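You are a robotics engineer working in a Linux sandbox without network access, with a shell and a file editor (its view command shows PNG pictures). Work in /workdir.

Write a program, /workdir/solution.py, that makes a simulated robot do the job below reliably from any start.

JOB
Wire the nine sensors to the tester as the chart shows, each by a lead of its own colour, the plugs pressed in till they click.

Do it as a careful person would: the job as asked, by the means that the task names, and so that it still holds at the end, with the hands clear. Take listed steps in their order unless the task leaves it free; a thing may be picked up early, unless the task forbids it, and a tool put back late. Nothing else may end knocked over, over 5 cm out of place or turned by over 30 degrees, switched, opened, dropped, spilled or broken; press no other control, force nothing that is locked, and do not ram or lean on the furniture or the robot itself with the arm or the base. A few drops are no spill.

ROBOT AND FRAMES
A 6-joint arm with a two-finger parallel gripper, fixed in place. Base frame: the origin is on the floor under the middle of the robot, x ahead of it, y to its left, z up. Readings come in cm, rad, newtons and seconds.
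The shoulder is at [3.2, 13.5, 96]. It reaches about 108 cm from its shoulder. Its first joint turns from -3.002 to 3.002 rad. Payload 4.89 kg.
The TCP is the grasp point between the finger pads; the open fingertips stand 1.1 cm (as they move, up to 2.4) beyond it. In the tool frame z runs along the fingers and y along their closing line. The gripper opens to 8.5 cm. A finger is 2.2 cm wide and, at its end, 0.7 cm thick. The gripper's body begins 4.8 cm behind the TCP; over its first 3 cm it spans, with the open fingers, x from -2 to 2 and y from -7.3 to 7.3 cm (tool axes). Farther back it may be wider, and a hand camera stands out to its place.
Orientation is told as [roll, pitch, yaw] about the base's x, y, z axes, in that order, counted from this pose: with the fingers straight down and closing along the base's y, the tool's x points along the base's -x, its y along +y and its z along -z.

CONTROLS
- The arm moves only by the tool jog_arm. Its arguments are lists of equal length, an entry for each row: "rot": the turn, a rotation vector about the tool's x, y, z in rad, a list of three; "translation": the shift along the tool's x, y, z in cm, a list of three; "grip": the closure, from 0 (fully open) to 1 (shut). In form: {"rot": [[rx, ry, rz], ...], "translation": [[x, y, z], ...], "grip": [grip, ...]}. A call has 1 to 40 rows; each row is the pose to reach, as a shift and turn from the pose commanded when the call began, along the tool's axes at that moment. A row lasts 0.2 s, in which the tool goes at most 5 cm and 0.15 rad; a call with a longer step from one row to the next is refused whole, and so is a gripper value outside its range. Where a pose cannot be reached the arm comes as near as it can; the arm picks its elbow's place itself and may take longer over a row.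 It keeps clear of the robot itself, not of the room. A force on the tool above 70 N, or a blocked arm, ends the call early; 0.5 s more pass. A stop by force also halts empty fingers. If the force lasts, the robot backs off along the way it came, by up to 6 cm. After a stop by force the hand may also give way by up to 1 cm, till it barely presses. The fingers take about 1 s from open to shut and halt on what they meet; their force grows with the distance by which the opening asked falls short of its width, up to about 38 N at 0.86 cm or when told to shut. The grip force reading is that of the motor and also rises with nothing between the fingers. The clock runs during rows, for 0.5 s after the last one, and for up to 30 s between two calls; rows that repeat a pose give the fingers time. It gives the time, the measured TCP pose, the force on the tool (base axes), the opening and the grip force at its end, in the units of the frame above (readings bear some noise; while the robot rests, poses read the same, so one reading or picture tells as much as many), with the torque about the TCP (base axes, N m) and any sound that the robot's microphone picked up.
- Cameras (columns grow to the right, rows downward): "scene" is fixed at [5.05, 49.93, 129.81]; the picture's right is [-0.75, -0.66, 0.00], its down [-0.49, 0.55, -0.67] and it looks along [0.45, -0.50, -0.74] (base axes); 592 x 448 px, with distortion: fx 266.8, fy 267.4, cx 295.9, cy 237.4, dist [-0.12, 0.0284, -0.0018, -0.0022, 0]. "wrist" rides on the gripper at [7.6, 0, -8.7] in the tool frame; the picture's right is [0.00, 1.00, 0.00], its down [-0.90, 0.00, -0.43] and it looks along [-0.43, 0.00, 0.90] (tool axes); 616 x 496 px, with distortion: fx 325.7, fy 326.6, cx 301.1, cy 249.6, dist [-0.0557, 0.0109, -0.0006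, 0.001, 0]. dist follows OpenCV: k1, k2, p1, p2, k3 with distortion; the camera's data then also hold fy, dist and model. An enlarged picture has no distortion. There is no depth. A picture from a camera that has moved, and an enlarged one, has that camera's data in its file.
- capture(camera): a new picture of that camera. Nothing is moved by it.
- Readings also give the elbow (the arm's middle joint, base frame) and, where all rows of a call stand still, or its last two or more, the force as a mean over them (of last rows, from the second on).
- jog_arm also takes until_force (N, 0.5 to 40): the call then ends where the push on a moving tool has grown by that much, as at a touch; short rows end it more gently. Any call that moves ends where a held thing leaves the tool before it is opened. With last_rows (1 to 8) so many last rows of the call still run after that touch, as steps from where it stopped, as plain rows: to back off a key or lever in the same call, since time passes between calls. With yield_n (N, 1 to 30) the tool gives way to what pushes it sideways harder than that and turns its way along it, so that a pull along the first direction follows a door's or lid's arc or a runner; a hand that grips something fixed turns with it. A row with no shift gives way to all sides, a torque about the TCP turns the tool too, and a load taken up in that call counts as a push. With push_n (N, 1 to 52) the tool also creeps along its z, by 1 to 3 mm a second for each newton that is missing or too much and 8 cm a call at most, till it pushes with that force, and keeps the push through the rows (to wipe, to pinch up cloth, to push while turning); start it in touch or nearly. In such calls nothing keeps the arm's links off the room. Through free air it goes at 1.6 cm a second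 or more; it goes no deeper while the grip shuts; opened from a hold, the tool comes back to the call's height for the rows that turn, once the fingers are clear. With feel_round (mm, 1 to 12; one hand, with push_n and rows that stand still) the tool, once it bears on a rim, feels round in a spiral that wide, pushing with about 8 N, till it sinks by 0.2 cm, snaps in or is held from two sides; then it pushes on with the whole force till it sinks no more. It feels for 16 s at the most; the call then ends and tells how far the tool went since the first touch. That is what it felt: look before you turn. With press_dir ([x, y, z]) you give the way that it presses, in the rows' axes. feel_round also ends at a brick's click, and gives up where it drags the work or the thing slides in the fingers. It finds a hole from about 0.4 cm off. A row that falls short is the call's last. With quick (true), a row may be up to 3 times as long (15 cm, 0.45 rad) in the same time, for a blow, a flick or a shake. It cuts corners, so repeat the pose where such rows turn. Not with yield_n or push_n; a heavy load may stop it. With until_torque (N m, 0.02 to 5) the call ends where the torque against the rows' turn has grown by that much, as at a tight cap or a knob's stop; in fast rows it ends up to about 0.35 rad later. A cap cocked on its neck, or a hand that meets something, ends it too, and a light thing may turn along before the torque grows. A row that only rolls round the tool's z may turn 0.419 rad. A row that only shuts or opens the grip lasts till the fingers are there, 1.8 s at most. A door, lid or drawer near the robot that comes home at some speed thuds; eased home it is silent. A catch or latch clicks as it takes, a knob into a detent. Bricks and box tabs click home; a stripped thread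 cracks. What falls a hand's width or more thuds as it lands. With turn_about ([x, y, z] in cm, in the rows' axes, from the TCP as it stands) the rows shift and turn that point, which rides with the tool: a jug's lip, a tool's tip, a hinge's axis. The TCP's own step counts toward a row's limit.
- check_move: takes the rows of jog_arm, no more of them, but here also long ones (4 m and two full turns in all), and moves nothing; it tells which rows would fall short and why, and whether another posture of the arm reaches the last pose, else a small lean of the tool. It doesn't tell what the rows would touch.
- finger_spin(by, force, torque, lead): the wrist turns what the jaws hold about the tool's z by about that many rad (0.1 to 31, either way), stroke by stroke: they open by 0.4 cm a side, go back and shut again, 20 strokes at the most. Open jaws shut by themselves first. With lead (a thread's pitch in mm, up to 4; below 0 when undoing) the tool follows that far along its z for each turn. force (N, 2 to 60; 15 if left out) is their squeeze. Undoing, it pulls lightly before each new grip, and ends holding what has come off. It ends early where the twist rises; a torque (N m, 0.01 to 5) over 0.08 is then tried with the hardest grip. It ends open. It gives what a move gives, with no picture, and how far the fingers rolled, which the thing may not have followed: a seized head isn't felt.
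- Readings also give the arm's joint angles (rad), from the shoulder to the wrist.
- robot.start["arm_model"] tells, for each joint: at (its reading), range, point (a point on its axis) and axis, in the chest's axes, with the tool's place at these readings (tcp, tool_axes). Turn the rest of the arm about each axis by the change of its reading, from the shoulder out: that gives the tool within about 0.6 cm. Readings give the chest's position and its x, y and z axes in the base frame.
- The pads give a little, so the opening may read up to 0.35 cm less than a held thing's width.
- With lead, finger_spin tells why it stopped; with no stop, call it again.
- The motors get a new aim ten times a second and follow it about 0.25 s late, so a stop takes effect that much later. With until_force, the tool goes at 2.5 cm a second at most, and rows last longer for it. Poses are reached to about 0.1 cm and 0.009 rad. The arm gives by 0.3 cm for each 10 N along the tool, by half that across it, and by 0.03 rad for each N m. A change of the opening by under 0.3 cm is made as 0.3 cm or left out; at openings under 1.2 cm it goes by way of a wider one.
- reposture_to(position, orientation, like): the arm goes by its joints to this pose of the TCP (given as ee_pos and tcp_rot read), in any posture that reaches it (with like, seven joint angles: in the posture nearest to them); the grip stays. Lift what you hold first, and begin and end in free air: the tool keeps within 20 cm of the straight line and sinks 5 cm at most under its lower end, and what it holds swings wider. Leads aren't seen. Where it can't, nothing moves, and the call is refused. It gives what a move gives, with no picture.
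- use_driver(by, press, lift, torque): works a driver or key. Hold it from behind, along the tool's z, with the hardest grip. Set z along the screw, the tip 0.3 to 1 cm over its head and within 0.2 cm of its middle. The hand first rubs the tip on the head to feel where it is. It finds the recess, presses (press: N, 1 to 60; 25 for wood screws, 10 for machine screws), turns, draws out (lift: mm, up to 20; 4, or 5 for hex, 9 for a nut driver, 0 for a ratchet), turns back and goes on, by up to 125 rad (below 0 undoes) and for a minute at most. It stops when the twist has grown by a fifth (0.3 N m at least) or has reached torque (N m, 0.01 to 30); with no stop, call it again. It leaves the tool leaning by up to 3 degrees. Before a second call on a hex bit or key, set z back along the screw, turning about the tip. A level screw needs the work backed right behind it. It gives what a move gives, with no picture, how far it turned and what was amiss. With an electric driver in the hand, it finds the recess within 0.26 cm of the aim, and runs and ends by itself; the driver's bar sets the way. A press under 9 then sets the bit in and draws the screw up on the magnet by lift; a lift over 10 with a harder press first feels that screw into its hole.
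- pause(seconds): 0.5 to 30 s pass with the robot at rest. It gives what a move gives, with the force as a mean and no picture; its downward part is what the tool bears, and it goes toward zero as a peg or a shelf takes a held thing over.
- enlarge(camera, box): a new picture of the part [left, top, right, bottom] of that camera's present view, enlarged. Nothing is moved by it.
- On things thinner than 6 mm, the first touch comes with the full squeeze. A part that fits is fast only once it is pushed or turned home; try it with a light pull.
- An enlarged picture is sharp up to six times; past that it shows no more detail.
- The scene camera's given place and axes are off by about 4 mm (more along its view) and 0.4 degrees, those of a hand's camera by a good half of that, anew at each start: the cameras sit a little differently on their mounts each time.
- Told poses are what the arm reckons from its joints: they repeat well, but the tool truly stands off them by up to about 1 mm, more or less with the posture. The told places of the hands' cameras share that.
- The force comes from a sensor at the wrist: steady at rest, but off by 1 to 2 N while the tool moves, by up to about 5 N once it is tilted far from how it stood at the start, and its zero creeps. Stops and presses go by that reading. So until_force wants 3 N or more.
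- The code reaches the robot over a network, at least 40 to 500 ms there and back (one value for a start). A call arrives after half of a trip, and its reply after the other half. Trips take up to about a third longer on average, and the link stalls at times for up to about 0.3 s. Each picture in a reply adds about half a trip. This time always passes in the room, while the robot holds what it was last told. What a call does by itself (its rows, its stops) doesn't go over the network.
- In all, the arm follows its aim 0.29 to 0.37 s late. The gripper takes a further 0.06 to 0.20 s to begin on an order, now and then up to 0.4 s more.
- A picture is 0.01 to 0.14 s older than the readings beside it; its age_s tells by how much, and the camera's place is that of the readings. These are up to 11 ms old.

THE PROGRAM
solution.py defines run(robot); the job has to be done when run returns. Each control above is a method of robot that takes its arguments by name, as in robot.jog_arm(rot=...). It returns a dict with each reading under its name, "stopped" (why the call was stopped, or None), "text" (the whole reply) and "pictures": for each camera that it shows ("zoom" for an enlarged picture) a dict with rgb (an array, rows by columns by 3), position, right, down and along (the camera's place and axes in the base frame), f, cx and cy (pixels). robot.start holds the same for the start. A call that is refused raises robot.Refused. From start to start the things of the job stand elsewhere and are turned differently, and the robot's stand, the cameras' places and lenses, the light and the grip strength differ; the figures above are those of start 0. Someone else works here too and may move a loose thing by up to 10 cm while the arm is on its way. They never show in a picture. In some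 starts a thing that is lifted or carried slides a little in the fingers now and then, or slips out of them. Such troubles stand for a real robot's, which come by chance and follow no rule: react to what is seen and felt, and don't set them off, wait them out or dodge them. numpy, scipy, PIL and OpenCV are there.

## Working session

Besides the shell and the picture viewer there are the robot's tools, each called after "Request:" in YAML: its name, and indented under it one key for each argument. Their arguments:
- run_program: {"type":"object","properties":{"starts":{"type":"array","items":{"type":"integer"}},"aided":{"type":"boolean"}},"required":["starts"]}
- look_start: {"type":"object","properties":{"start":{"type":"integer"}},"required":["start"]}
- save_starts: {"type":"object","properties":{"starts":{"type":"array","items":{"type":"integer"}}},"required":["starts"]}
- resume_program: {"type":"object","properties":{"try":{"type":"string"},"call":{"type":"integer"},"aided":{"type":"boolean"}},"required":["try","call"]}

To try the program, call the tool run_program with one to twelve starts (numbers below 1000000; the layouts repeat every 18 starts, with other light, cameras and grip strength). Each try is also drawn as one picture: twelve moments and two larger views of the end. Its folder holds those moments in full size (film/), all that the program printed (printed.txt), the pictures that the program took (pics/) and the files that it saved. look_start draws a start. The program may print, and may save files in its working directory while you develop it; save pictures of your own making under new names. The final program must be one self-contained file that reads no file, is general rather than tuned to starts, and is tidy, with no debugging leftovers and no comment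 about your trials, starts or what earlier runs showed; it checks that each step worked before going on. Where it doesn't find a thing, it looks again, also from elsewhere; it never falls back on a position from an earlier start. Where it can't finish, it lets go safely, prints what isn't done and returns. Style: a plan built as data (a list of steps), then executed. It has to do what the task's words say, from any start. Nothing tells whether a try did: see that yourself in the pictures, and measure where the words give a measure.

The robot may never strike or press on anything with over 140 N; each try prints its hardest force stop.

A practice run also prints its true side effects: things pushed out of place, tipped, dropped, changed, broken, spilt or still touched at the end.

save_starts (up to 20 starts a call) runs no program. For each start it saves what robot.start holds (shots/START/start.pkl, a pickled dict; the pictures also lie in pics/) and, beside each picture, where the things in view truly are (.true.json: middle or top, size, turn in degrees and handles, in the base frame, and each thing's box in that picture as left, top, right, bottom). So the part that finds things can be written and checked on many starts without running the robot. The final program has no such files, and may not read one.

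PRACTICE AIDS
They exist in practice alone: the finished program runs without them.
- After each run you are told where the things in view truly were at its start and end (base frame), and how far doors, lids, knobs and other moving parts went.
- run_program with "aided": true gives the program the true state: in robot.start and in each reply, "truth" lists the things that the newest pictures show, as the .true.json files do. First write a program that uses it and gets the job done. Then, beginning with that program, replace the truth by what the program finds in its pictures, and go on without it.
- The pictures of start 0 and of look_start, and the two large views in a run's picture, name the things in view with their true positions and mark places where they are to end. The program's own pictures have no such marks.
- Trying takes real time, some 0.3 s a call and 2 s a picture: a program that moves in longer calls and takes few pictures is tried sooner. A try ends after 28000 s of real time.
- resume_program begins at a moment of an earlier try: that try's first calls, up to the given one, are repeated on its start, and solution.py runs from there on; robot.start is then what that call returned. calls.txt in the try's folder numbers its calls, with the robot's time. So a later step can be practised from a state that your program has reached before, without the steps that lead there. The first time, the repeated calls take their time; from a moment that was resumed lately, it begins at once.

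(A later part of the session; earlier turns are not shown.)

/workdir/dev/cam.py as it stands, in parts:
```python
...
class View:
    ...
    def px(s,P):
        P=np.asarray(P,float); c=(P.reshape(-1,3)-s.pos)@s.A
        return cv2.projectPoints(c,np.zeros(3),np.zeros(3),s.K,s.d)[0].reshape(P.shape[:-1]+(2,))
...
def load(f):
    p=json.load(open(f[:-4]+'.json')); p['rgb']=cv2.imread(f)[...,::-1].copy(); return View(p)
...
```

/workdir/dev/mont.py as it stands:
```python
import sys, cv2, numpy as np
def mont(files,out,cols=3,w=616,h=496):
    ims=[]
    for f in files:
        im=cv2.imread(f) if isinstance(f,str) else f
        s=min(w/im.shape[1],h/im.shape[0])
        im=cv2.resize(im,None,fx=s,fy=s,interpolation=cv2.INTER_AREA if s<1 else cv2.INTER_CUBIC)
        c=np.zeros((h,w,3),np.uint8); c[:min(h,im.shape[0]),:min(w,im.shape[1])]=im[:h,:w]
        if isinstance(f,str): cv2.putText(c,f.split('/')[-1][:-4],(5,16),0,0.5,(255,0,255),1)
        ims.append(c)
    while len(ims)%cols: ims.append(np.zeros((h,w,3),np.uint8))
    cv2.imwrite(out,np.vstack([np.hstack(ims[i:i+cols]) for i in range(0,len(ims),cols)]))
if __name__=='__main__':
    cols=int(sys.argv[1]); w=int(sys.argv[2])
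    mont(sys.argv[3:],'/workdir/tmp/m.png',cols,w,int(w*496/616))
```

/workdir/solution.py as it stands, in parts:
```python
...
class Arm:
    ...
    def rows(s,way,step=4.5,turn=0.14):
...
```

```bash
cd /workdir; grep -v -e '^snap' runs/005_start0/printed.txt | cut -c1-900 | head -40; python3 dev/mont.py 4 470 $(ls runs/005_start0/pics/*.png | tail -n +3) && echo ok
```

```text
[31.8594 19.8146 88.0666]
go [31.86 19.81 88.07] rows 8 real 1.1 sim 2.4 err [-0.01  0.02  0.05] 0.002 None F [-1.5, -1.6, 0.5] w 3.25 0.1
go [31.86 19.81 88.07] rows 12 real 1.4 sim 3.5 err [ 0.05 -0.07 -0.02] 0.005 None F [-1.7, -1.2, 0.7] w 3.25 0.1
[-5.62322454e-01  2.36564307e-15  2.36995243e+00]
go [ 47  10 100] rows 9 real 1.2 sim 2.9 err [-0.02 -0.02 -0.08] 0.012 None F [0.1, -0.2, -0.1] w 3.25 0.1
go [61.9  -6.01 88.21] rows 12 real 1.3 sim 3.2 err [ 0.07 -0.07  0.14] 0.008 None F [-2.5, -1.9, 1.0] w 3.25 0.1
go [61.9  -6.01 78.21] rows 3 real 0.9 sim 1.4 err [ 0.01 -0.01 -0.1 ] 0.002 None F [-2.3, -2.5, 0.8] w 3.25 0.1
go [61.9  -6.01 76.21] rows 1 real 0.7 sim 1.6 err [0.01 0.01 0.03] 0.003 None F [-2.5, -1.8, 0.8] w 3.25 0.1
    {'ee_pos': [61.9, -6.0, 76.24], 'tcp_rot': [-0.004, 1.131, -1.251], 'ft_force': [-2.4, -1.7, 0.8], 'mean force': [-2.41, -1.95, 0.79], 'moment': [-0.03, -0.14, -0.42], 'width': 1.4}
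go [61.9  -6.01 91.21] rows 5 real 2.3 sim 2.1 err [-0.07 -0.03  0.01] 0.006 None F [-2.5, -2.0, 0.2] w 1.4 38.0
go [ 60.    -7.51 113.91] rows 21 real 7.8 sim 5.0 err [0.04 0.02 0.04] 0.005 None F [-1.1, -0.9, -0.1] w 1.4 38.0
[{'name': 'yellow lead', 'centre': [64.3, 27.4, 74.3], 'corners': [[66.3, 20.3, 74.7], [65.8, 33.2, 74.2], [62.9, 32.8, 74.2], [62.3, 20.3, 74.7]], 'top_z': 74.7}, {'name': 'yellow plug', 'centre': [62.3, 18.1, 74.7], 'size': [1.4, 1.4, 4.8], 'yaw': -91.0, 'tilt': 90, 'foot_top_z': [74.0, 75.4]}, {'name': 'yellow plug', 'centre': [66.3, 18.2, 74.7], 'size': [1.4, 1.4, 4.8], 'yaw': -55.0, 'tilt': 90, 'foot_top_z': [74.0, 75.4]}, {'name': 'yellow lead', 'centre': [63.2, -4.2, 105.1], 'corners': [[64.8, -5.2, 105.5], [63.3, -3.4, 92.2], [60.4, -5.5, 116.0], [60.1, -6.0, 114.2]], 'top_z': 116.2}, {'name': 'yellow plug', 'centre': [60.1, -6.0, 112.1], 'size': [1.4, 1.4, 4.8], 'yaw': 90.0, 'tilt': 1, 'foot_top_z': [109.7, 114.5]}, {'name': 'yellow plug', 'centre': [63.2, -3.5, 89.0], 'size': [1.4, 1.4, 4.8], 'yaw': -144.0, 'tilt': 5, 'foot_top_z': [86.6, 91.5]}]
go [ 61.    -7.51 105.91] rows 5 real 2.9 sim 2.4 err [ 0.1  -0.02 -0.07] 0.004 None F [-1.0, -0.8, 0.2] w 1.4 38.1
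go [70.   -7.51 95.91] rows 7 real 3.4 sim 2.2 err [0.03 0.   0.1 ] 0.003 None F [-1.1, -0.7, 0.2] w 1.4 37.9
go [86.25 -7.56 91.01] rows 9 real 3.8 sim 3.0 err [-0.08  0.1  -0.08] 0.003 None F [-1.1, -0.9, -0.2] w 1.4 37.7
go [86.25 -7.56 85.31] rows 3 real 2.1 sim 1.7 err [-0.02 -0.07  0.02] 0.004 None F [-1.2, -0.8, 0.4] w 1.4 37.3
    {'ee_pos': [86.21, -7.62, 85.26], 'tcp_rot': [0.003, -0.44, 1.571], 'ft_force': [-1.2, -1.0, 1.0], 'moment': [0.07, -0.15, -0.1], 'width': 1.4}
    {'ee_pos': [86.21, -7.62, 85.23], 'tcp_rot': [0.002, -0.442, 1.571], 'ft_force': [-1.7, -0.8, 4.4], 'moment': [0.13, -0.1, -0.07], 'width': 1.4}
    {'ee_pos': [86.21, -7.63, 85.22], 'tcp_rot': [0.002, -0.443, 1.573], 'ft_force': [-2.4, -0.3, 6.9], 'moment': [0.15, -0.1, -0.07], 'width': 1.4}
    {'ee_pos': [86.2, -7.64, 85.22], 'tcp_rot': [0.002, -0.445, 1.572], 'ft_force': [-3.3, 0.0, 11.0], 'moment': [0.21, -0.06, -0.05], 'width': 1.4}
    {'ee_pos': [86.2, -7.65, 85.22], 'tcp_rot': [0.002, -0.447, 1.573], 'ft_force': [-3.8, 0.2, 12.9], 'moment': [0.26, -0.05, -0.04], 'width': 1.4}
    {'ee_pos': [86.2, -7.65, 85.21], 'tcp_rot': [0.002, -0.449, 1.573], 'ft_force': [-4.4, 0.4, 17.0], 'moment': [0.35, 0.0, -0.03], 'width': 1.4}
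    {'ee_pos': [86.2, -7.66, 85.21], 'tcp_rot': [0.002, -0.451, 1.574], 'ft_force': [-4.9, 0.9, 19.1], 'moment': [0.34, 0.01, -0.01], 'width': 1.4}
    {'ee_pos': [86.2, -7.67, 85.21], 'tcp_rot': [0.0, -0.452, 1.574], 'ft_force': [-5.7, 1.3, 23.0], 'moment': [0.41, 0.05, 0.0], 'width': 1.4}
    {'ee_pos': [86.22, -7.66, 85.2], 'tcp_rot': [0.0, -0.454, 1.574], 'ft_force': [-5.9, 1.5, 25.0], 'moment': [0.48, 0.08, 0.01], 'width': 1.4}
    {'ee_pos': [86.22, -7.66, 85.19], 'tcp_rot': [0.0, -0.455, 1.575], 'ft_force': [-6.8, 1.7, 28.8], 'moment': [0.57, 0.09, 0.03], 'width': 1.4}
    {'ee_pos': [86.22, -7.67, 85.19], 'tcp_rot': [0.0, -0.457, 1.575], 'ft_force': [-7.3, 2.1, 30.9], 'moment': [0.6, 0.07, 0.01], 'width': 1.4}
    {'ee_pos': [86.23, -7.7, 85.17], 'tcp_rot': [0.003, -0.464, 1.573], 'ft_force': [-1.3, -0.9, 0.8], 'mean force': [-1.16, -0.85, 0.92], 'moment': [0.03, -0.16, -0.12], 'width': 2.4}
go [ 86.23 -10.66  91.51] rows 2 real 2.0 sim 1.2 err [ 0.03  0.25 -1.45] 0.027 None F [-0.9, -0.6, -0.1] w 2.4 0.0
go [ 68  -5 100] rows 12 real 1.6 sim 3.2 err [-0.07 -0.07 -0.01] 0.002 None F [-0.3, -0.1, 0.0] w 8.53 0.1
go [68 -5 92] rows 2 real 0.6 sim 1.2 err [0.   0.03 0.05] 0.007 None F [0.2, -0.3, 0.4] w 8.53 0.1
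[{'name': 'yellow lead', 'centre': [64.3, 27.4, 74.3], 'corners': [[66.3, 20.3, 74.7], [65.8, 33.2, 74.2], [62.9, 32.8, 74.2], [62.3, 20.3, 74.7]], 'top_z': 74.7}, {'name': 'yellow plug', 'centre': [62.3, 18.1, 74.7], 'size': [1.4, 1.4, 4.8], 'yaw': -91.0, 'tilt': 90, 'foot_top_z': [74.0, 75.4]}, {'name': 'yellow plug', 'centre': [66.3, 18.2, 74.7], 'size': [1.4, 1.4, 4.8], 'yaw': -55.0, 'tilt': 90, 'foot_top_z': [74.0, 75.4]}, {'name': 'yellow lead', 'centre': [79.9, 0.1, 81.0], 'corners': [[84.2, 3.4, 83.3], [82.7, 4.7, 81.2], [72.5, -1.1, 76.7], [80.9, -7.0, 81.9]], 'top_z': 83.8}, {'name': 'yellow plug', 'centre': [83.1, -7.3, 81.9], 'size': [1.4, 1.4, 4.8], 'yaw': 81.0, 'tilt': 90, 'foot_top_z': [81.0, 82.8]}, {'name': 'yellow plug', 'centre': [70.9, -1.9, 75.6], 'size': [1.4, 1.4, 4.8], 'yaw': -28.0, 'tilt': 58, 'foot_top_z': [73.5, 77.7]}]
ok
```

View /workdir/tmp/m.png

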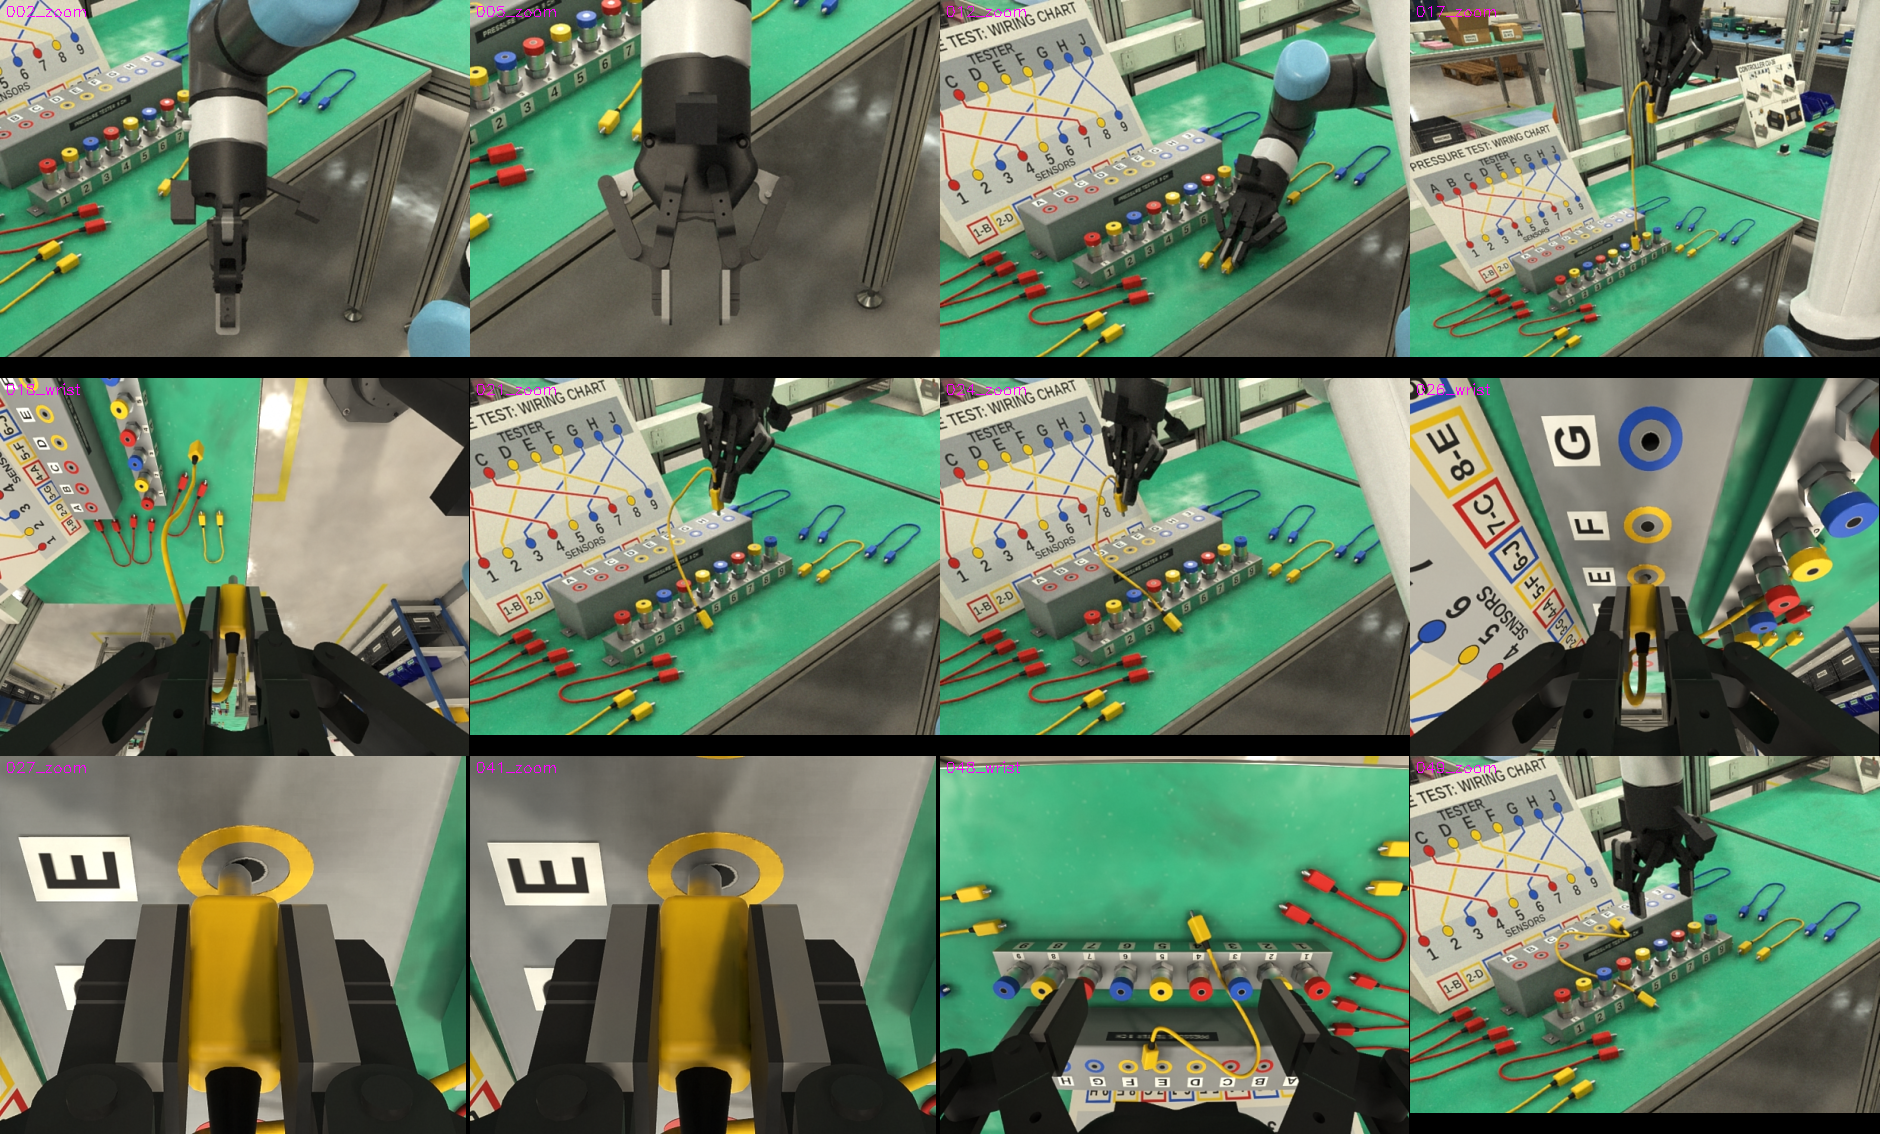

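```bash
cd /workdir; cat > tmp/t.py <<'EOF'
import sys; sys.path.insert(0,'dev')
from cam import *
D='runs/005_start0/pics/'
out=[]
for f in ['002_zoom.png','005_zoom.png']:
    v=load(D+f); r,d,al=v.A.T
    p=np.array([31.86,19.81,88.07])
    xs=np.arange(-12,12,1/30); zs=np.arange(-24,4,1/30)
    X,Z=np.meshgrid(xs,zs)
    uv=v.px(p+X[...,None]*r+Z[...,None]*d).astype(np.float32)
    im=cv2.remap(v.rgb,uv[...,0],uv[...,1],cv2.INTER_CUBIC)
    im=(255*(im/255.)**0.55).astype(np.uint8)[...,::-1].copy()
    for x in range(-12,12,2):
        cv2.line(im,((x+12)*30,0),((x+12)*30,900),(255,255,0) if x==0 else (200,0,200),1); cv2.putText(im,str(x),((x+12)*30+2,830),0,0.4,(0,0,255))
    for z in range(-24,4,2):
        cv2.line(im,(0,(z+24)*30),(720,(z+24)*30),(255,255,0) if z==0 else (200,0,200),1); cv2.putText(im,str(z),(2,(z+24)*30-2),0,0.4,(0,0,255))
    out.append(im)
cv2.imwrite('tmp/m.png',np.hstack(out))
EOF
python3 tmp/t.py
```

```text
(no output)
```

View /workdir/tmp/m.png

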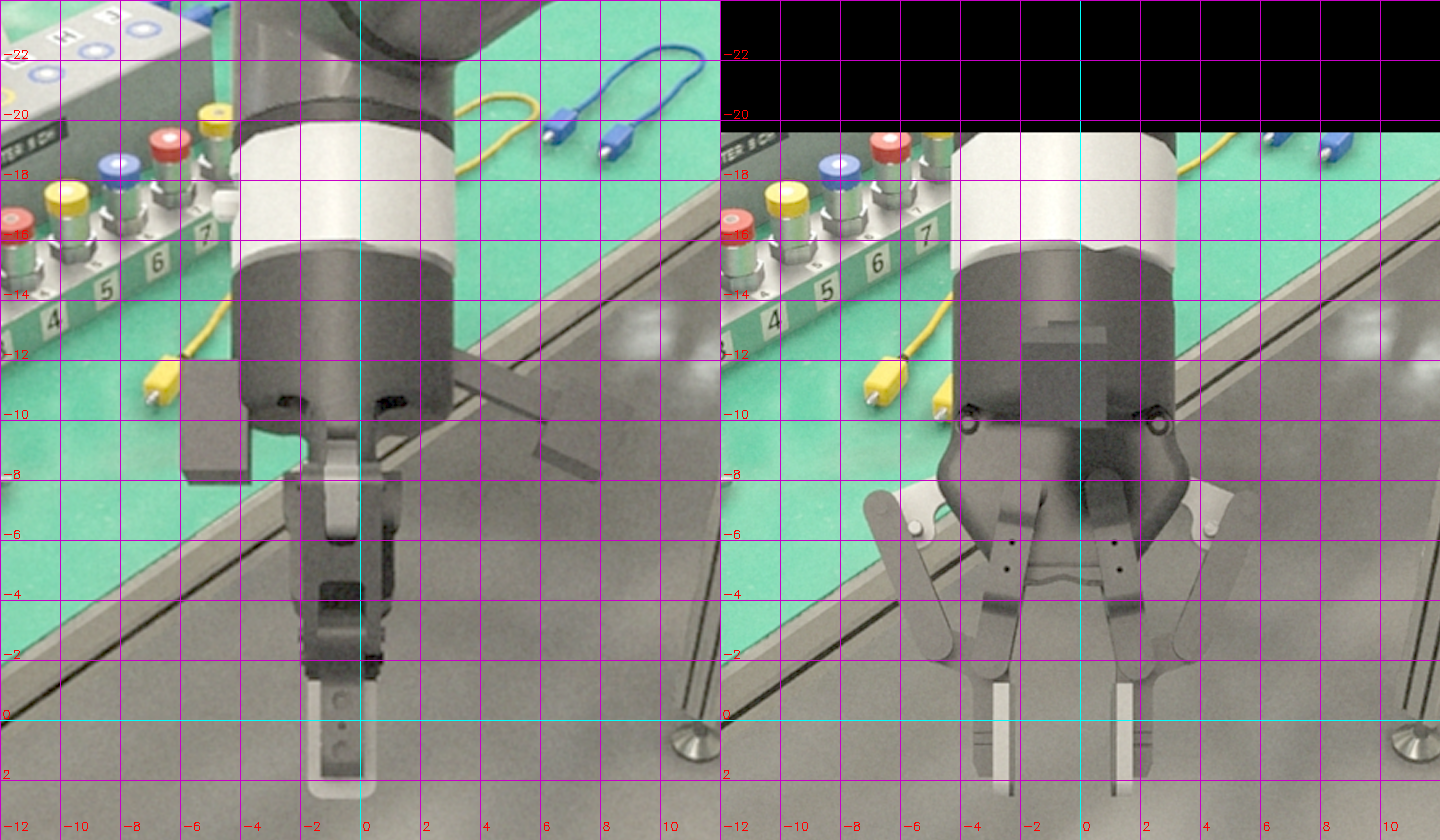

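```bash
cd /workdir
mkdir -p src; cat > src/a_head.py <<'EOF'
"""Wire nine sensors to a tester with patch leads, as the chart behind the tester shows.

The wrist camera surveys the sockets and reads the chart. For each line of the chart the robot then
takes a lead of that colour by one plug, lays the other plug down in front of the sensors, presses the
first into the sensor, picks the second up and presses it into the tester.

Units are cm, rad and N. A pose is a pair (position, rotation matrix) in the base frame.
"""
import itertools
from dataclasses import dataclass

import cv2
import numpy as np
from scipy import ndimage, optimize
from scipy.spatial.transform import Rotation

UP = np.array([0.0, 0.0, 1.0])
TOOL_DOWN = np.diag([-1.0, 1.0, -1.0])

# The things of the job.
COLOURS = ("red", "yellow", "blue")
ROW_COLOURS = {"sensor": COLOURS * 3, "tester": tuple(c for c in COLOURS for _ in range(3))}
ROW_LABELS = {"sensor": "123456789", "tester": "ABCDEFGHJ"}
ROW_HEIGHT = {"sensor": 6.7, "tester": 7.0}      # socket mouths above the bench
EYE_RADIUS = {"sensor": 0.35, "tester": 0.7}     # uncoloured middle of a socket's coloured ring
PITCH = 4.0
BENCH_Z = 74.0
HALF_BODY = np.array([0.7, 0.7, 1.4])            # a plug's body; its z points to the pin
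BODY_ROUNDING = 0.2
PIN = 1.0
BOOT = 1.0
CABLE = 29.0

# The hand.
FINGER_CORNER = np.array([-1.1, 0.0, 2.4])       # the pad's corner that is lowest in a leaning grasp
FULL_OPENING = 8.5


class Trouble(Exception):
    """A step did not work."""


def unit(v):
    v = np.asarray(v, float)
    return v / np.linalg.norm(v, axis=-1, keepdims=True)


def turn(vector):
    return cv2.Rodrigues(np.asarray(vector, float))[0]


def turn_between(a, b):
    """The rotation vector, in the axes of a, that turns a into b."""
    return Rotation.from_matrix(a.T @ b).as_rotvec()


def heading(yaw):
    return np.array([np.cos(yaw), np.sin(yaw), 0.0])


def yaw_of(v):
    return float(np.arctan2(v[1], v[0]))


def wrap(angle):
    return (angle + np.pi) % (2 * np.pi) - np.pi


def tool_axes(yaw, pitch=0.0, roll=0.0):
    return Rotation.from_euler("xyz", [roll, pitch, yaw]).as_matrix() @ TOOL_DOWN


EOF
cat > src/b_view.py <<'EOF'
# ---------------------------------------------------------------- pictures

class View:
    """A picture with its camera. mount is the camera's error on its bracket: a shift and a turn."""

    def __init__(self, picture, mount=np.zeros(6)):
        self.rgb = np.ascontiguousarray(picture["rgb"])
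        left, _, right = np.linalg.svd(np.array([picture[k] for k in ("right", "down", "along")], float).T)
        self.told = np.array(picture["position"], float), left @ right
        self.focal = np.array([picture["f"], picture.get("fy", picture["f"])], float)
        self.centre = np.array([picture["cx"], picture["cy"]], float)
        self.dist = np.array(picture.get("dist", np.zeros(5)), float)
        self.tints = {}
        self.remount(mount)

    def remount(self, mount):
        position, axes = self.told
        self.position = position + axes @ mount[:3]
        self.axes = axes @ turn(mount[3:])

    def distort(self, q):
        k1, k2, p1, p2, k3 = self.dist
        x, y = q[..., 0], q[..., 1]
        r2 = np.minimum(x * x + y * y, 4.0)
        gain = 1 + r2 * (k1 + r2 * (k2 + r2 * k3))
        return np.stack([x * gain + 2 * p1 * x * y + p2 * (r2 + 2 * x * x),
                         y * gain + 2 * p2 * x * y + p1 * (r2 + 2 * y * y)], -1)

    def pixel(self, points):
        c = (np.asarray(points, float) - self.position) @ self.axes
        q = np.clip(c[..., :2] / np.maximum(c[..., 2:], 1e-3), -9, 9)
        return self.distort(q) * self.focal + self.centre

    def ray(self, pixels):
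        seen = (np.asarray(pixels, float) - self.centre) / self.focal
        q = seen
        for _ in range(8):
            q = q + seen - self.distort(q)
        return unit(np.concatenate([q, np.ones_like(q[..., :1])], -1) @ self.axes.T)

    def at_height(self, pixels, z):
        ray = self.ray(pixels)
        return self.position + ray * (z - self.position[2]) / np.minimum(ray[..., 2:], -1e-3)

    def scale(self, point):
        """Pixels per cm at a point."""
        return self.focal[0] / max((point - self.position) @ self.axes[:, 2], 1.0)

    def shows(self, points, margin=2):
        p = self.pixel(points)
        return np.all((p >= margin) & (p < np.array(self.rgb.shape[1::-1]) - 1 - margin), -1)

    def tint(self, colour):
        """How strongly each pixel has the colour, whatever its brightness: about 0.5 where it has it."""
        if colour not in self.tints:
            self.tints[colour] = tint(cv2.GaussianBlur(self.rgb.astype(np.float32), (0, 0), 0.6), colour)
        return self.tints[colour]

    def sample(self, image, points):
        return sample(image, self.pixel(points))


def tint(rgb, colour):
    r, g, b = np.moveaxis(np.asarray(rgb, np.float32), -1, 0)
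    if colour == "red":
        excess = r - np.maximum(1.3 * g, b)
    elif colour == "yellow":
        excess = np.minimum(np.minimum(r, g) - b, 3 * g - 1.5 * r)
    elif colour == "blue":
        excess = np.minimum(b - r, 1.3 * (b - g))
    else:
        excess = np.minimum(g - r, 2.5 * (g - b))
    return excess / (np.maximum(np.maximum(r, g), b) + 12)


def sample(image, pixels):
    """The image's values between its pixels; zero outside it."""
    at = [pixels[..., 1], pixels[..., 0]]
    if image.ndim == 2:
        return ndimage.map_coordinates(image, at, np.float32, order=1)
    return np.stack([ndimage.map_coordinates(image[..., k], at, np.float32, order=1) for k in range(3)], -1)


def disc(radius):
    size = 2 * max(int(round(radius)), 1) + 1
    return cv2.getStructuringElement(cv2.MORPH_ELLIPSE, (size, size))


def work_centre(view):
    """Roughly where the coloured things on the green bench are, or None."""
    x, y = np.meshgrid(np.arange(-60, 110, 0.5), np.arange(-110, 110, 0.5), indexing="ij")
    ground = np.stack([x, y, np.full_like(x, BENCH_Z + 1)], -1)
    green = (view.sample(view.tint("green"), ground) > 0.25).astype(np.uint8)
    bench = ndimage.binary_fill_holes(cv2.morphologyEx(green, cv2.MORPH_CLOSE, disc(12)))
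    bench &= (np.hypot(x, y) > 35) & (np.hypot(x, y) < 100)
    middles = []
    for colour in COLOURS:
        spots = ground[bench & (view.sample(view.tint(colour), ground) > 0.2)]
        if len(spots) > 10:
            middles.append(np.median(spots, 0))
    return np.mean(middles, 0) if middles else None


EOF
cat > src/c_rack.py <<'EOF'
# ---------------------------------------------------------------- sockets

@dataclass
class Row:
    """Nine sockets in a line. yaw points across the row, away from the robot."""
    middle: np.ndarray
    yaw: float

    @property
    def axes(self):
        return turn(UP * self.yaw)

    def socket(self, index):
        return self.middle + np.multiply.outer((4 - np.asarray(index)) * PITCH, self.axes[:, 1])

    def local(self, points):
        return (points - self.middle) @ self.axes


def find_eyes(view):
    """Pixels and colours of the middles of small coloured rings."""
    eyes = []
    for colour in COLOURS:
        for level in (0.12, 0.22, 0.34):
            mask = (view.tint(colour) > level).astype(np.uint8)
            outlines, tree = cv2.findContours(mask, cv2.RETR_CCOMP, cv2.CHAIN_APPROX_NONE)
            for outline, links in zip(outlines, tree[0] if outlines else ()):
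                if links[3] < 0 or len(outline) < 6:
                    continue
                pixel = outline[:, 0].mean(0)
                rim = view.at_height(outline[:, 0], BENCH_Z + ROW_HEIGHT["sensor"])
                radii = np.linalg.norm(rim - rim.mean(0), axis=1)
                is_new = all(np.linalg.norm(pixel - p) > 3 for p, _ in eyes)
                if is_new and 0.15 < radii.mean() < 1.0 and radii.std() < 0.25 * radii.mean():
                    eyes.append((pixel, colour))
    return eyes


def find_row(view, eyes, kind):
    """The row whose spacing and colours fit the most rings, or None."""
    if len(eyes) < 7:
        return None
    places = view.at_height(np.array([p for p, _ in eyes]), BENCH_Z + ROW_HEIGHT[kind])
    fits = np.array([[c == wanted for _, c in eyes] for wanted in ROW_COLOURS[kind]])
    best, best_score = None, 6.0
    for a, b in itertools.permutations(range(len(eyes)), 2):
        span = places[a] - places[b]
        steps = int(round(np.linalg.norm(span) / PITCH))
        if not 5 <= steps <= 8:
            continue
        for first in range(9 - steps):
            if fits[first, a] and fits[first + steps, b]:
                sockets = places[a] + np.outer(first - np.arange(9), span / steps)
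                gaps = np.where(fits, np.linalg.norm(sockets[:, None] - places, axis=2), 9).min(1)
                score = np.clip(1 - (gaps / 0.8) ** 2, 0, 1).sum()
                if score > best_score:
                    best, best_score = Row(sockets[4], wrap(yaw_of(span) - np.pi / 2)), score
    return best


def eye_pixel(view, place, kind, colour):
    """The exact pixel of the socket that is near a place, from the inner edge of its ring, or None."""
    angles = np.linspace(0, 2 * np.pi, 32, endpoint=False)
    spokes = np.stack([np.cos(angles), np.sin(angles), 0 * angles], 1)
    radii = np.arange(0, EYE_RADIUS[kind] + 0.45, 0.02)
    if not view.shows(place + 1.2 * spokes).all():
        return None
    for _ in range(4):
        profile = view.sample(view.tint(colour), place + spokes[:, None] * radii[:, None])
        low, high = np.median(profile[:, :8]), np.median(profile.max(1))
        edge = radii[np.argmax(profile > (low + high) / 2, 1)]
        place = place + 2 * (edge[:, None] * spokes).mean(0)
    if high - low < 0.1 or edge.std() > 0.05 or abs(edge.mean() - EYE_RADIUS[kind]) > 0.15:
        return None
    return view.pixel(place)


def socket_sightings(view, rows):
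    """(kind, index, pixel) of every socket that the view shows clearly."""
    eyes = find_eyes(view)
    found = []
    for kind, row in rows.items():
        for index, colour in enumerate(ROW_COLOURS[kind]):
            places = [view.at_height(p, row.middle[2]) for p, c in eyes if c == colour]
            near = [p for p in places if np.linalg.norm(p - row.socket(index)) < 1.5]
            pixel = eye_pixel(view, near[0], kind, colour) if near else None
            if pixel is not None:
                found.append((kind, index, pixel))
    return found


def adjust(views, rows):
    """Fit both rows and the camera's mount to the sockets seen from several poses."""
    sightings = [socket_sightings(view, rows) for view in views]
    if any(sum(sum(s[0] == kind for s in seen) >= 3 for seen in sightings) < 3 for kind in rows):
        raise Trouble("the sockets were not seen from enough sides")

    def unpack(x):
        return {kind: Row(x[6 + 4 * k:9 + 4 * k], x[9 + 4 * k]) for k, kind in enumerate(rows)}

    def misses(x):
        sockets = {kind: row.socket(np.arange(9)) for kind, row in unpack(x).items()}
        out = [x[:3] / 0.3, x[3:6] / 0.006]
        for view, seen in zip(views, sightings):
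            view.remount(x[:6])
            if seen:
                out.append((view.pixel([sockets[k][i] for k, i, _ in seen]) - [p for _, _, p in seen]).ravel())
        return np.concatenate(out)

    start = np.concatenate([np.zeros(6)] + [[*row.middle, row.yaw] for row in rows.values()])
    fit = optimize.least_squares(misses, start, loss="soft_l1", x_scale="jac")
    if np.median(np.abs(misses(fit.x))) > 1.5:
        raise Trouble("the views of the sockets do not agree")
    return unpack(fit.x), fit.x[:6]


EOF
cat > tmp/t.py <<'EOF'
import pickle,time
exec(''.join(open(f'src/{f}.py').read() for f in ['a_head','b_view','c_rack']))
np.set_printoptions(precision=2,suppress=True)
for s in range(18):
    d=pickle.load(open(f'shots/{s}/start.pkl','rb'))
    t=time.time()
    c=work_centre(View(d['pictures']['scene']))
    v=View(d['pictures']['wrist']); e=find_eyes(v)
    print(s,c,len(e),find_row(v,e,'sensor'),find_row(v,e,'tester'),round(time.time()-t,2))
EOF
python3 tmp/t.py
```

```text
0 [76.17 -2.42 75.  ] 23 None None 0.14
1 [71.83  2.   75.  ] 12 None None 0.1
2 [66.   -6.83 75.  ] 10 None None 0.08
3 [61.5  3.  75. ] 22 None None 0.1
4 [76.    2.25 75.  ] 689 None None 10.23
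5 [44.67 43.17 75.  ] 15 None None 0.09
6 [76.83  3.42 75.  ] 4 None None 0.08
7 [76.5   2.67 75.  ] 9 None None 0.09
8 [ 72.   -10.08  75.  ] 58 None None 0.15
9 [74.33 -8.42 75.  ] 11 None None 0.08
10 [70.33 -9.67 75.  ] 12 None None 0.08
11 [78.08 -5.33 75.  ] 34 None None 0.12
12 [ 65.25 -11.67  75.  ] 2 None None 0.08
13 [ 76.17 -17.67  75.  ] 5 None None 0.08
14 [66.17 -6.   75.  ] 34 None Row(middle=array([76.11, -6.11, 81.  ]), yaw=-3.997649096465494e-05) 0.11
15 [80. -3. 75.] 9 None None 0.08
16 [65.33 -1.83 75.  ] 10 None None 0.08
17 [68.67  7.17 75.  ] 10 None Row(middle=array([80.43,  3.56, 81.  ]), yaw=-0.0010120145195031682) 0.09
```

```bash
cd /workdir; cat > src/f_arm.py <<'EOF'
# ---------------------------------------------------------------- the arm

class Linkage:
    """Where the arm's wrist and elbow are for a pose of the tool, in the posture that it starts in."""

    def __init__(self, reading):
        model = reading["arm_model"]
        point = np.array(model["point"]) + reading["chest position"]
        side = np.array(model["axis"][1])
        self.base = point[0]
        self.wrist_offset = (point[5] - point[0]) @ side
        self.upper_arm = np.linalg.norm(np.cross(point[3] - point[1], side))
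        self.forearm = np.linalg.norm(np.cross(point[4] - point[3], side))
        self.wrist_link = abs((point[6] - point[5]) @ model["axis"][5])
        self.tool_link = abs((np.add(model["tcp"], reading["chest position"]) - point[5]) @ model["axis"][6])
        self.spin_limit = model["range"][6][1]

    def solve(self, pose):
        """(points along the wrist and forearm, angle of the last joint), or None if out of reach."""
        position, axes = pose
        wrist = position - self.tool_link * axes[:, 2]
        radius = np.linalg.norm((wrist - self.base)[:2])
        if radius < self.wrist_offset + 14:
            return None
        out = heading(yaw_of(wrist - self.base) - np.arcsin(self.wrist_offset / radius))
        side = np.cross(UP, out)
        if abs(side @ axes[:, 2]) > 0.95:
            return None
        back = unit(np.cross(side, axes[:, 2]))
        bend = wrist + self.wrist_link * back
        end = bend - self.wrist_offset * side
        span = np.linalg.norm(end - self.base)
        spin = -np.arctan2(back @ axes[:, 1], back @ axes[:, 0])
        if not 22 < span < self.upper_arm + self.forearm - 1.0 or abs(spin) > self.spin_limit - 0.1:
            return None
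        along = (end - self.base) / span
        share = (span ** 2 + self.upper_arm ** 2 - self.forearm ** 2) / (2 * span)
        elbow = self.base + share * along + np.sqrt(self.upper_arm ** 2 - share ** 2) * np.cross(along, side)
        return np.array([wrist, (wrist + bend) / 2, bend, (bend + end) / 2, end, (3 * end + elbow) / 4]), spin


def between(start, goal, step, swing):
    """Poses from just after start to goal, at most step and swing apart."""
    shift, spin = goal[0] - start[0], turn_between(start[1], goal[1])
    count = max(1, int(np.ceil(max(np.linalg.norm(shift) / step, np.linalg.norm(spin) / swing))))
    return [(start[0] + shift * k / count, start[1] @ turn(spin * k / count)) for k in range(1, count + 1)]


class Arm:
    """The robot's controls, in base-frame poses."""

    def __init__(self, robot):
        self.robot = robot
        self.mount = np.zeros(6)
        self.sounds = []
        self.note(robot.start)
        self.aim = self.pose
        self.opening = min(self.width, FULL_OPENING)

    def note(self, reading):
        self.reading = reading
        roll, pitch, yaw = reading["tcp_rot"]
        self.pose = np.array(reading["ee_pos"], float), tool_axes(yaw, pitch, roll)
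        self.force = np.array(reading["ft_force"], float)
        self.width = reading["width"]
        if reading.get("heard"):
            self.sounds.append(str(reading["heard"]))

    def jog(self, poses, **options):
        """One call with a row for each pose. Tells whether it ran to its end."""
        position, axes = self.aim
        grip = float(np.clip(1 - self.opening / FULL_OPENING, 0, 1))
        self.note(self.robot.jog_arm(rot=[turn_between(axes, r).tolist() for _, r in poses],
                                     translation=[((p - position) @ axes).tolist() for p, _ in poses],
                                     grip=[grip] * len(poses), **options))
        lag, twist = self.pose[0] - poses[-1][0], turn_between(poses[-1][1], self.pose[1])
        if self.reading["stopped"]:
            self.aim = self.pose
        elif np.linalg.norm(poses[-1][0] - position) > 3:
            self.aim = poses[-1][0] + lag / 3, poses[-1][1] @ turn(twist / 3)
        else:
            self.aim = poses[-1]
        return not self.reading["stopped"]

    def move(self, *goals, step=4.5, swing=0.14, **options):
        """Go through the poses on straight lines. Tells whether it got to the last one."""
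        poses = []
        for start, goal in zip((self.aim,) + goals, goals):
            poses += between(start, goal, step, swing)
        return all(self.jog(poses[k:k + 40], **options) for k in range(0, len(poses), 40))

    def shift(self, offset, **options):
        return self.move((self.aim[0] + offset, self.aim[1]), **options)

    def set_opening(self, opening):
        self.opening = opening
        self.jog([self.aim])

    def look(self):
        return View(self.robot.capture(camera="wrist")["pictures"]["wrist"], self.mount)


EOF
cat > dev/log.py <<'EOF'


import pickle as _pickle, time as _time
np.set_printoptions(precision=2, suppress=True, linewidth=200)
class Logged:
    def __init__(s, robot):
        s.r = robot; s.start = robot.start; s.Refused = robot.Refused; s.n = 0
        s.f = open('log.pkl', 'wb'); s.t0 = _time.time(); s.dump('start', {}, robot.start)
    def dump(s, name, k, o):
        o = dict(o)
        o['pictures'] = {c: {a: (b if a != 'rgb' else None) for a, b in p.items()} for c, p in (o.get('pictures') or {}).items()}
        _pickle.dump((s.n, name, k, o, _time.time() - s.t0), s.f); s.f.flush()
    def __getattr__(s, name):
        def call(**k):
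            o = getattr(s.r, name)(**k); s.n += 1; s.dump(name, k, o); return o
        return call
EOF
cat src/{a_head,b_view,c_rack,f_arm}.py dev/log.py > solution.py; cat >> solution.py <<'EOF'
CAMERA=np.array([7.6,0,-8.7]); SIGHT=np.array([-0.2,0,0.98])
def viewpoint(t,d,yaw,pitch=0.2):
    R=tool_axes(yaw,pitch); return t-R@(CAMERA+d*SIGHT),R
def run(robot):
    robot=Logged(robot); a=Arm(robot); L=Linkage(robot.start)
    c=work_centre(View(robot.start['pictures']['scene'])); y=yaw_of(c); y=y if abs(y)>0.4 else 0
    c=c+2*heading(y); c[2]=80.7; u=heading(y+np.pi/2); v=heading(y)
    for t,d,yy,p in [(c,42,y,0),(c+3*v,30,y,0.1),(c+3*v-6*u,27,y-1.0,0.1),(c+3*v+6*u,27,y+1.0,0.1),(c+20*v+3*UP,40,y,-0.5),(c-5*v+27*u-6*UP,42,y+0.2,0.1),(c-10*v-6*UP,40,y,0.1),(c-5*v-27*u-6*UP,42,y-0.2,0.1)]:
        P=viewpoint(t,d,yy,p); s=L.solve(P)
        ok=a.move(P); a.look()
        print(P[0],ok,s and round(s[1],2),a.reading['joint angles'][6],a.pose[0]-P[0],turn_between(P[1],a.pose[1])*1000)
EOF
```

```text
(no output)
```

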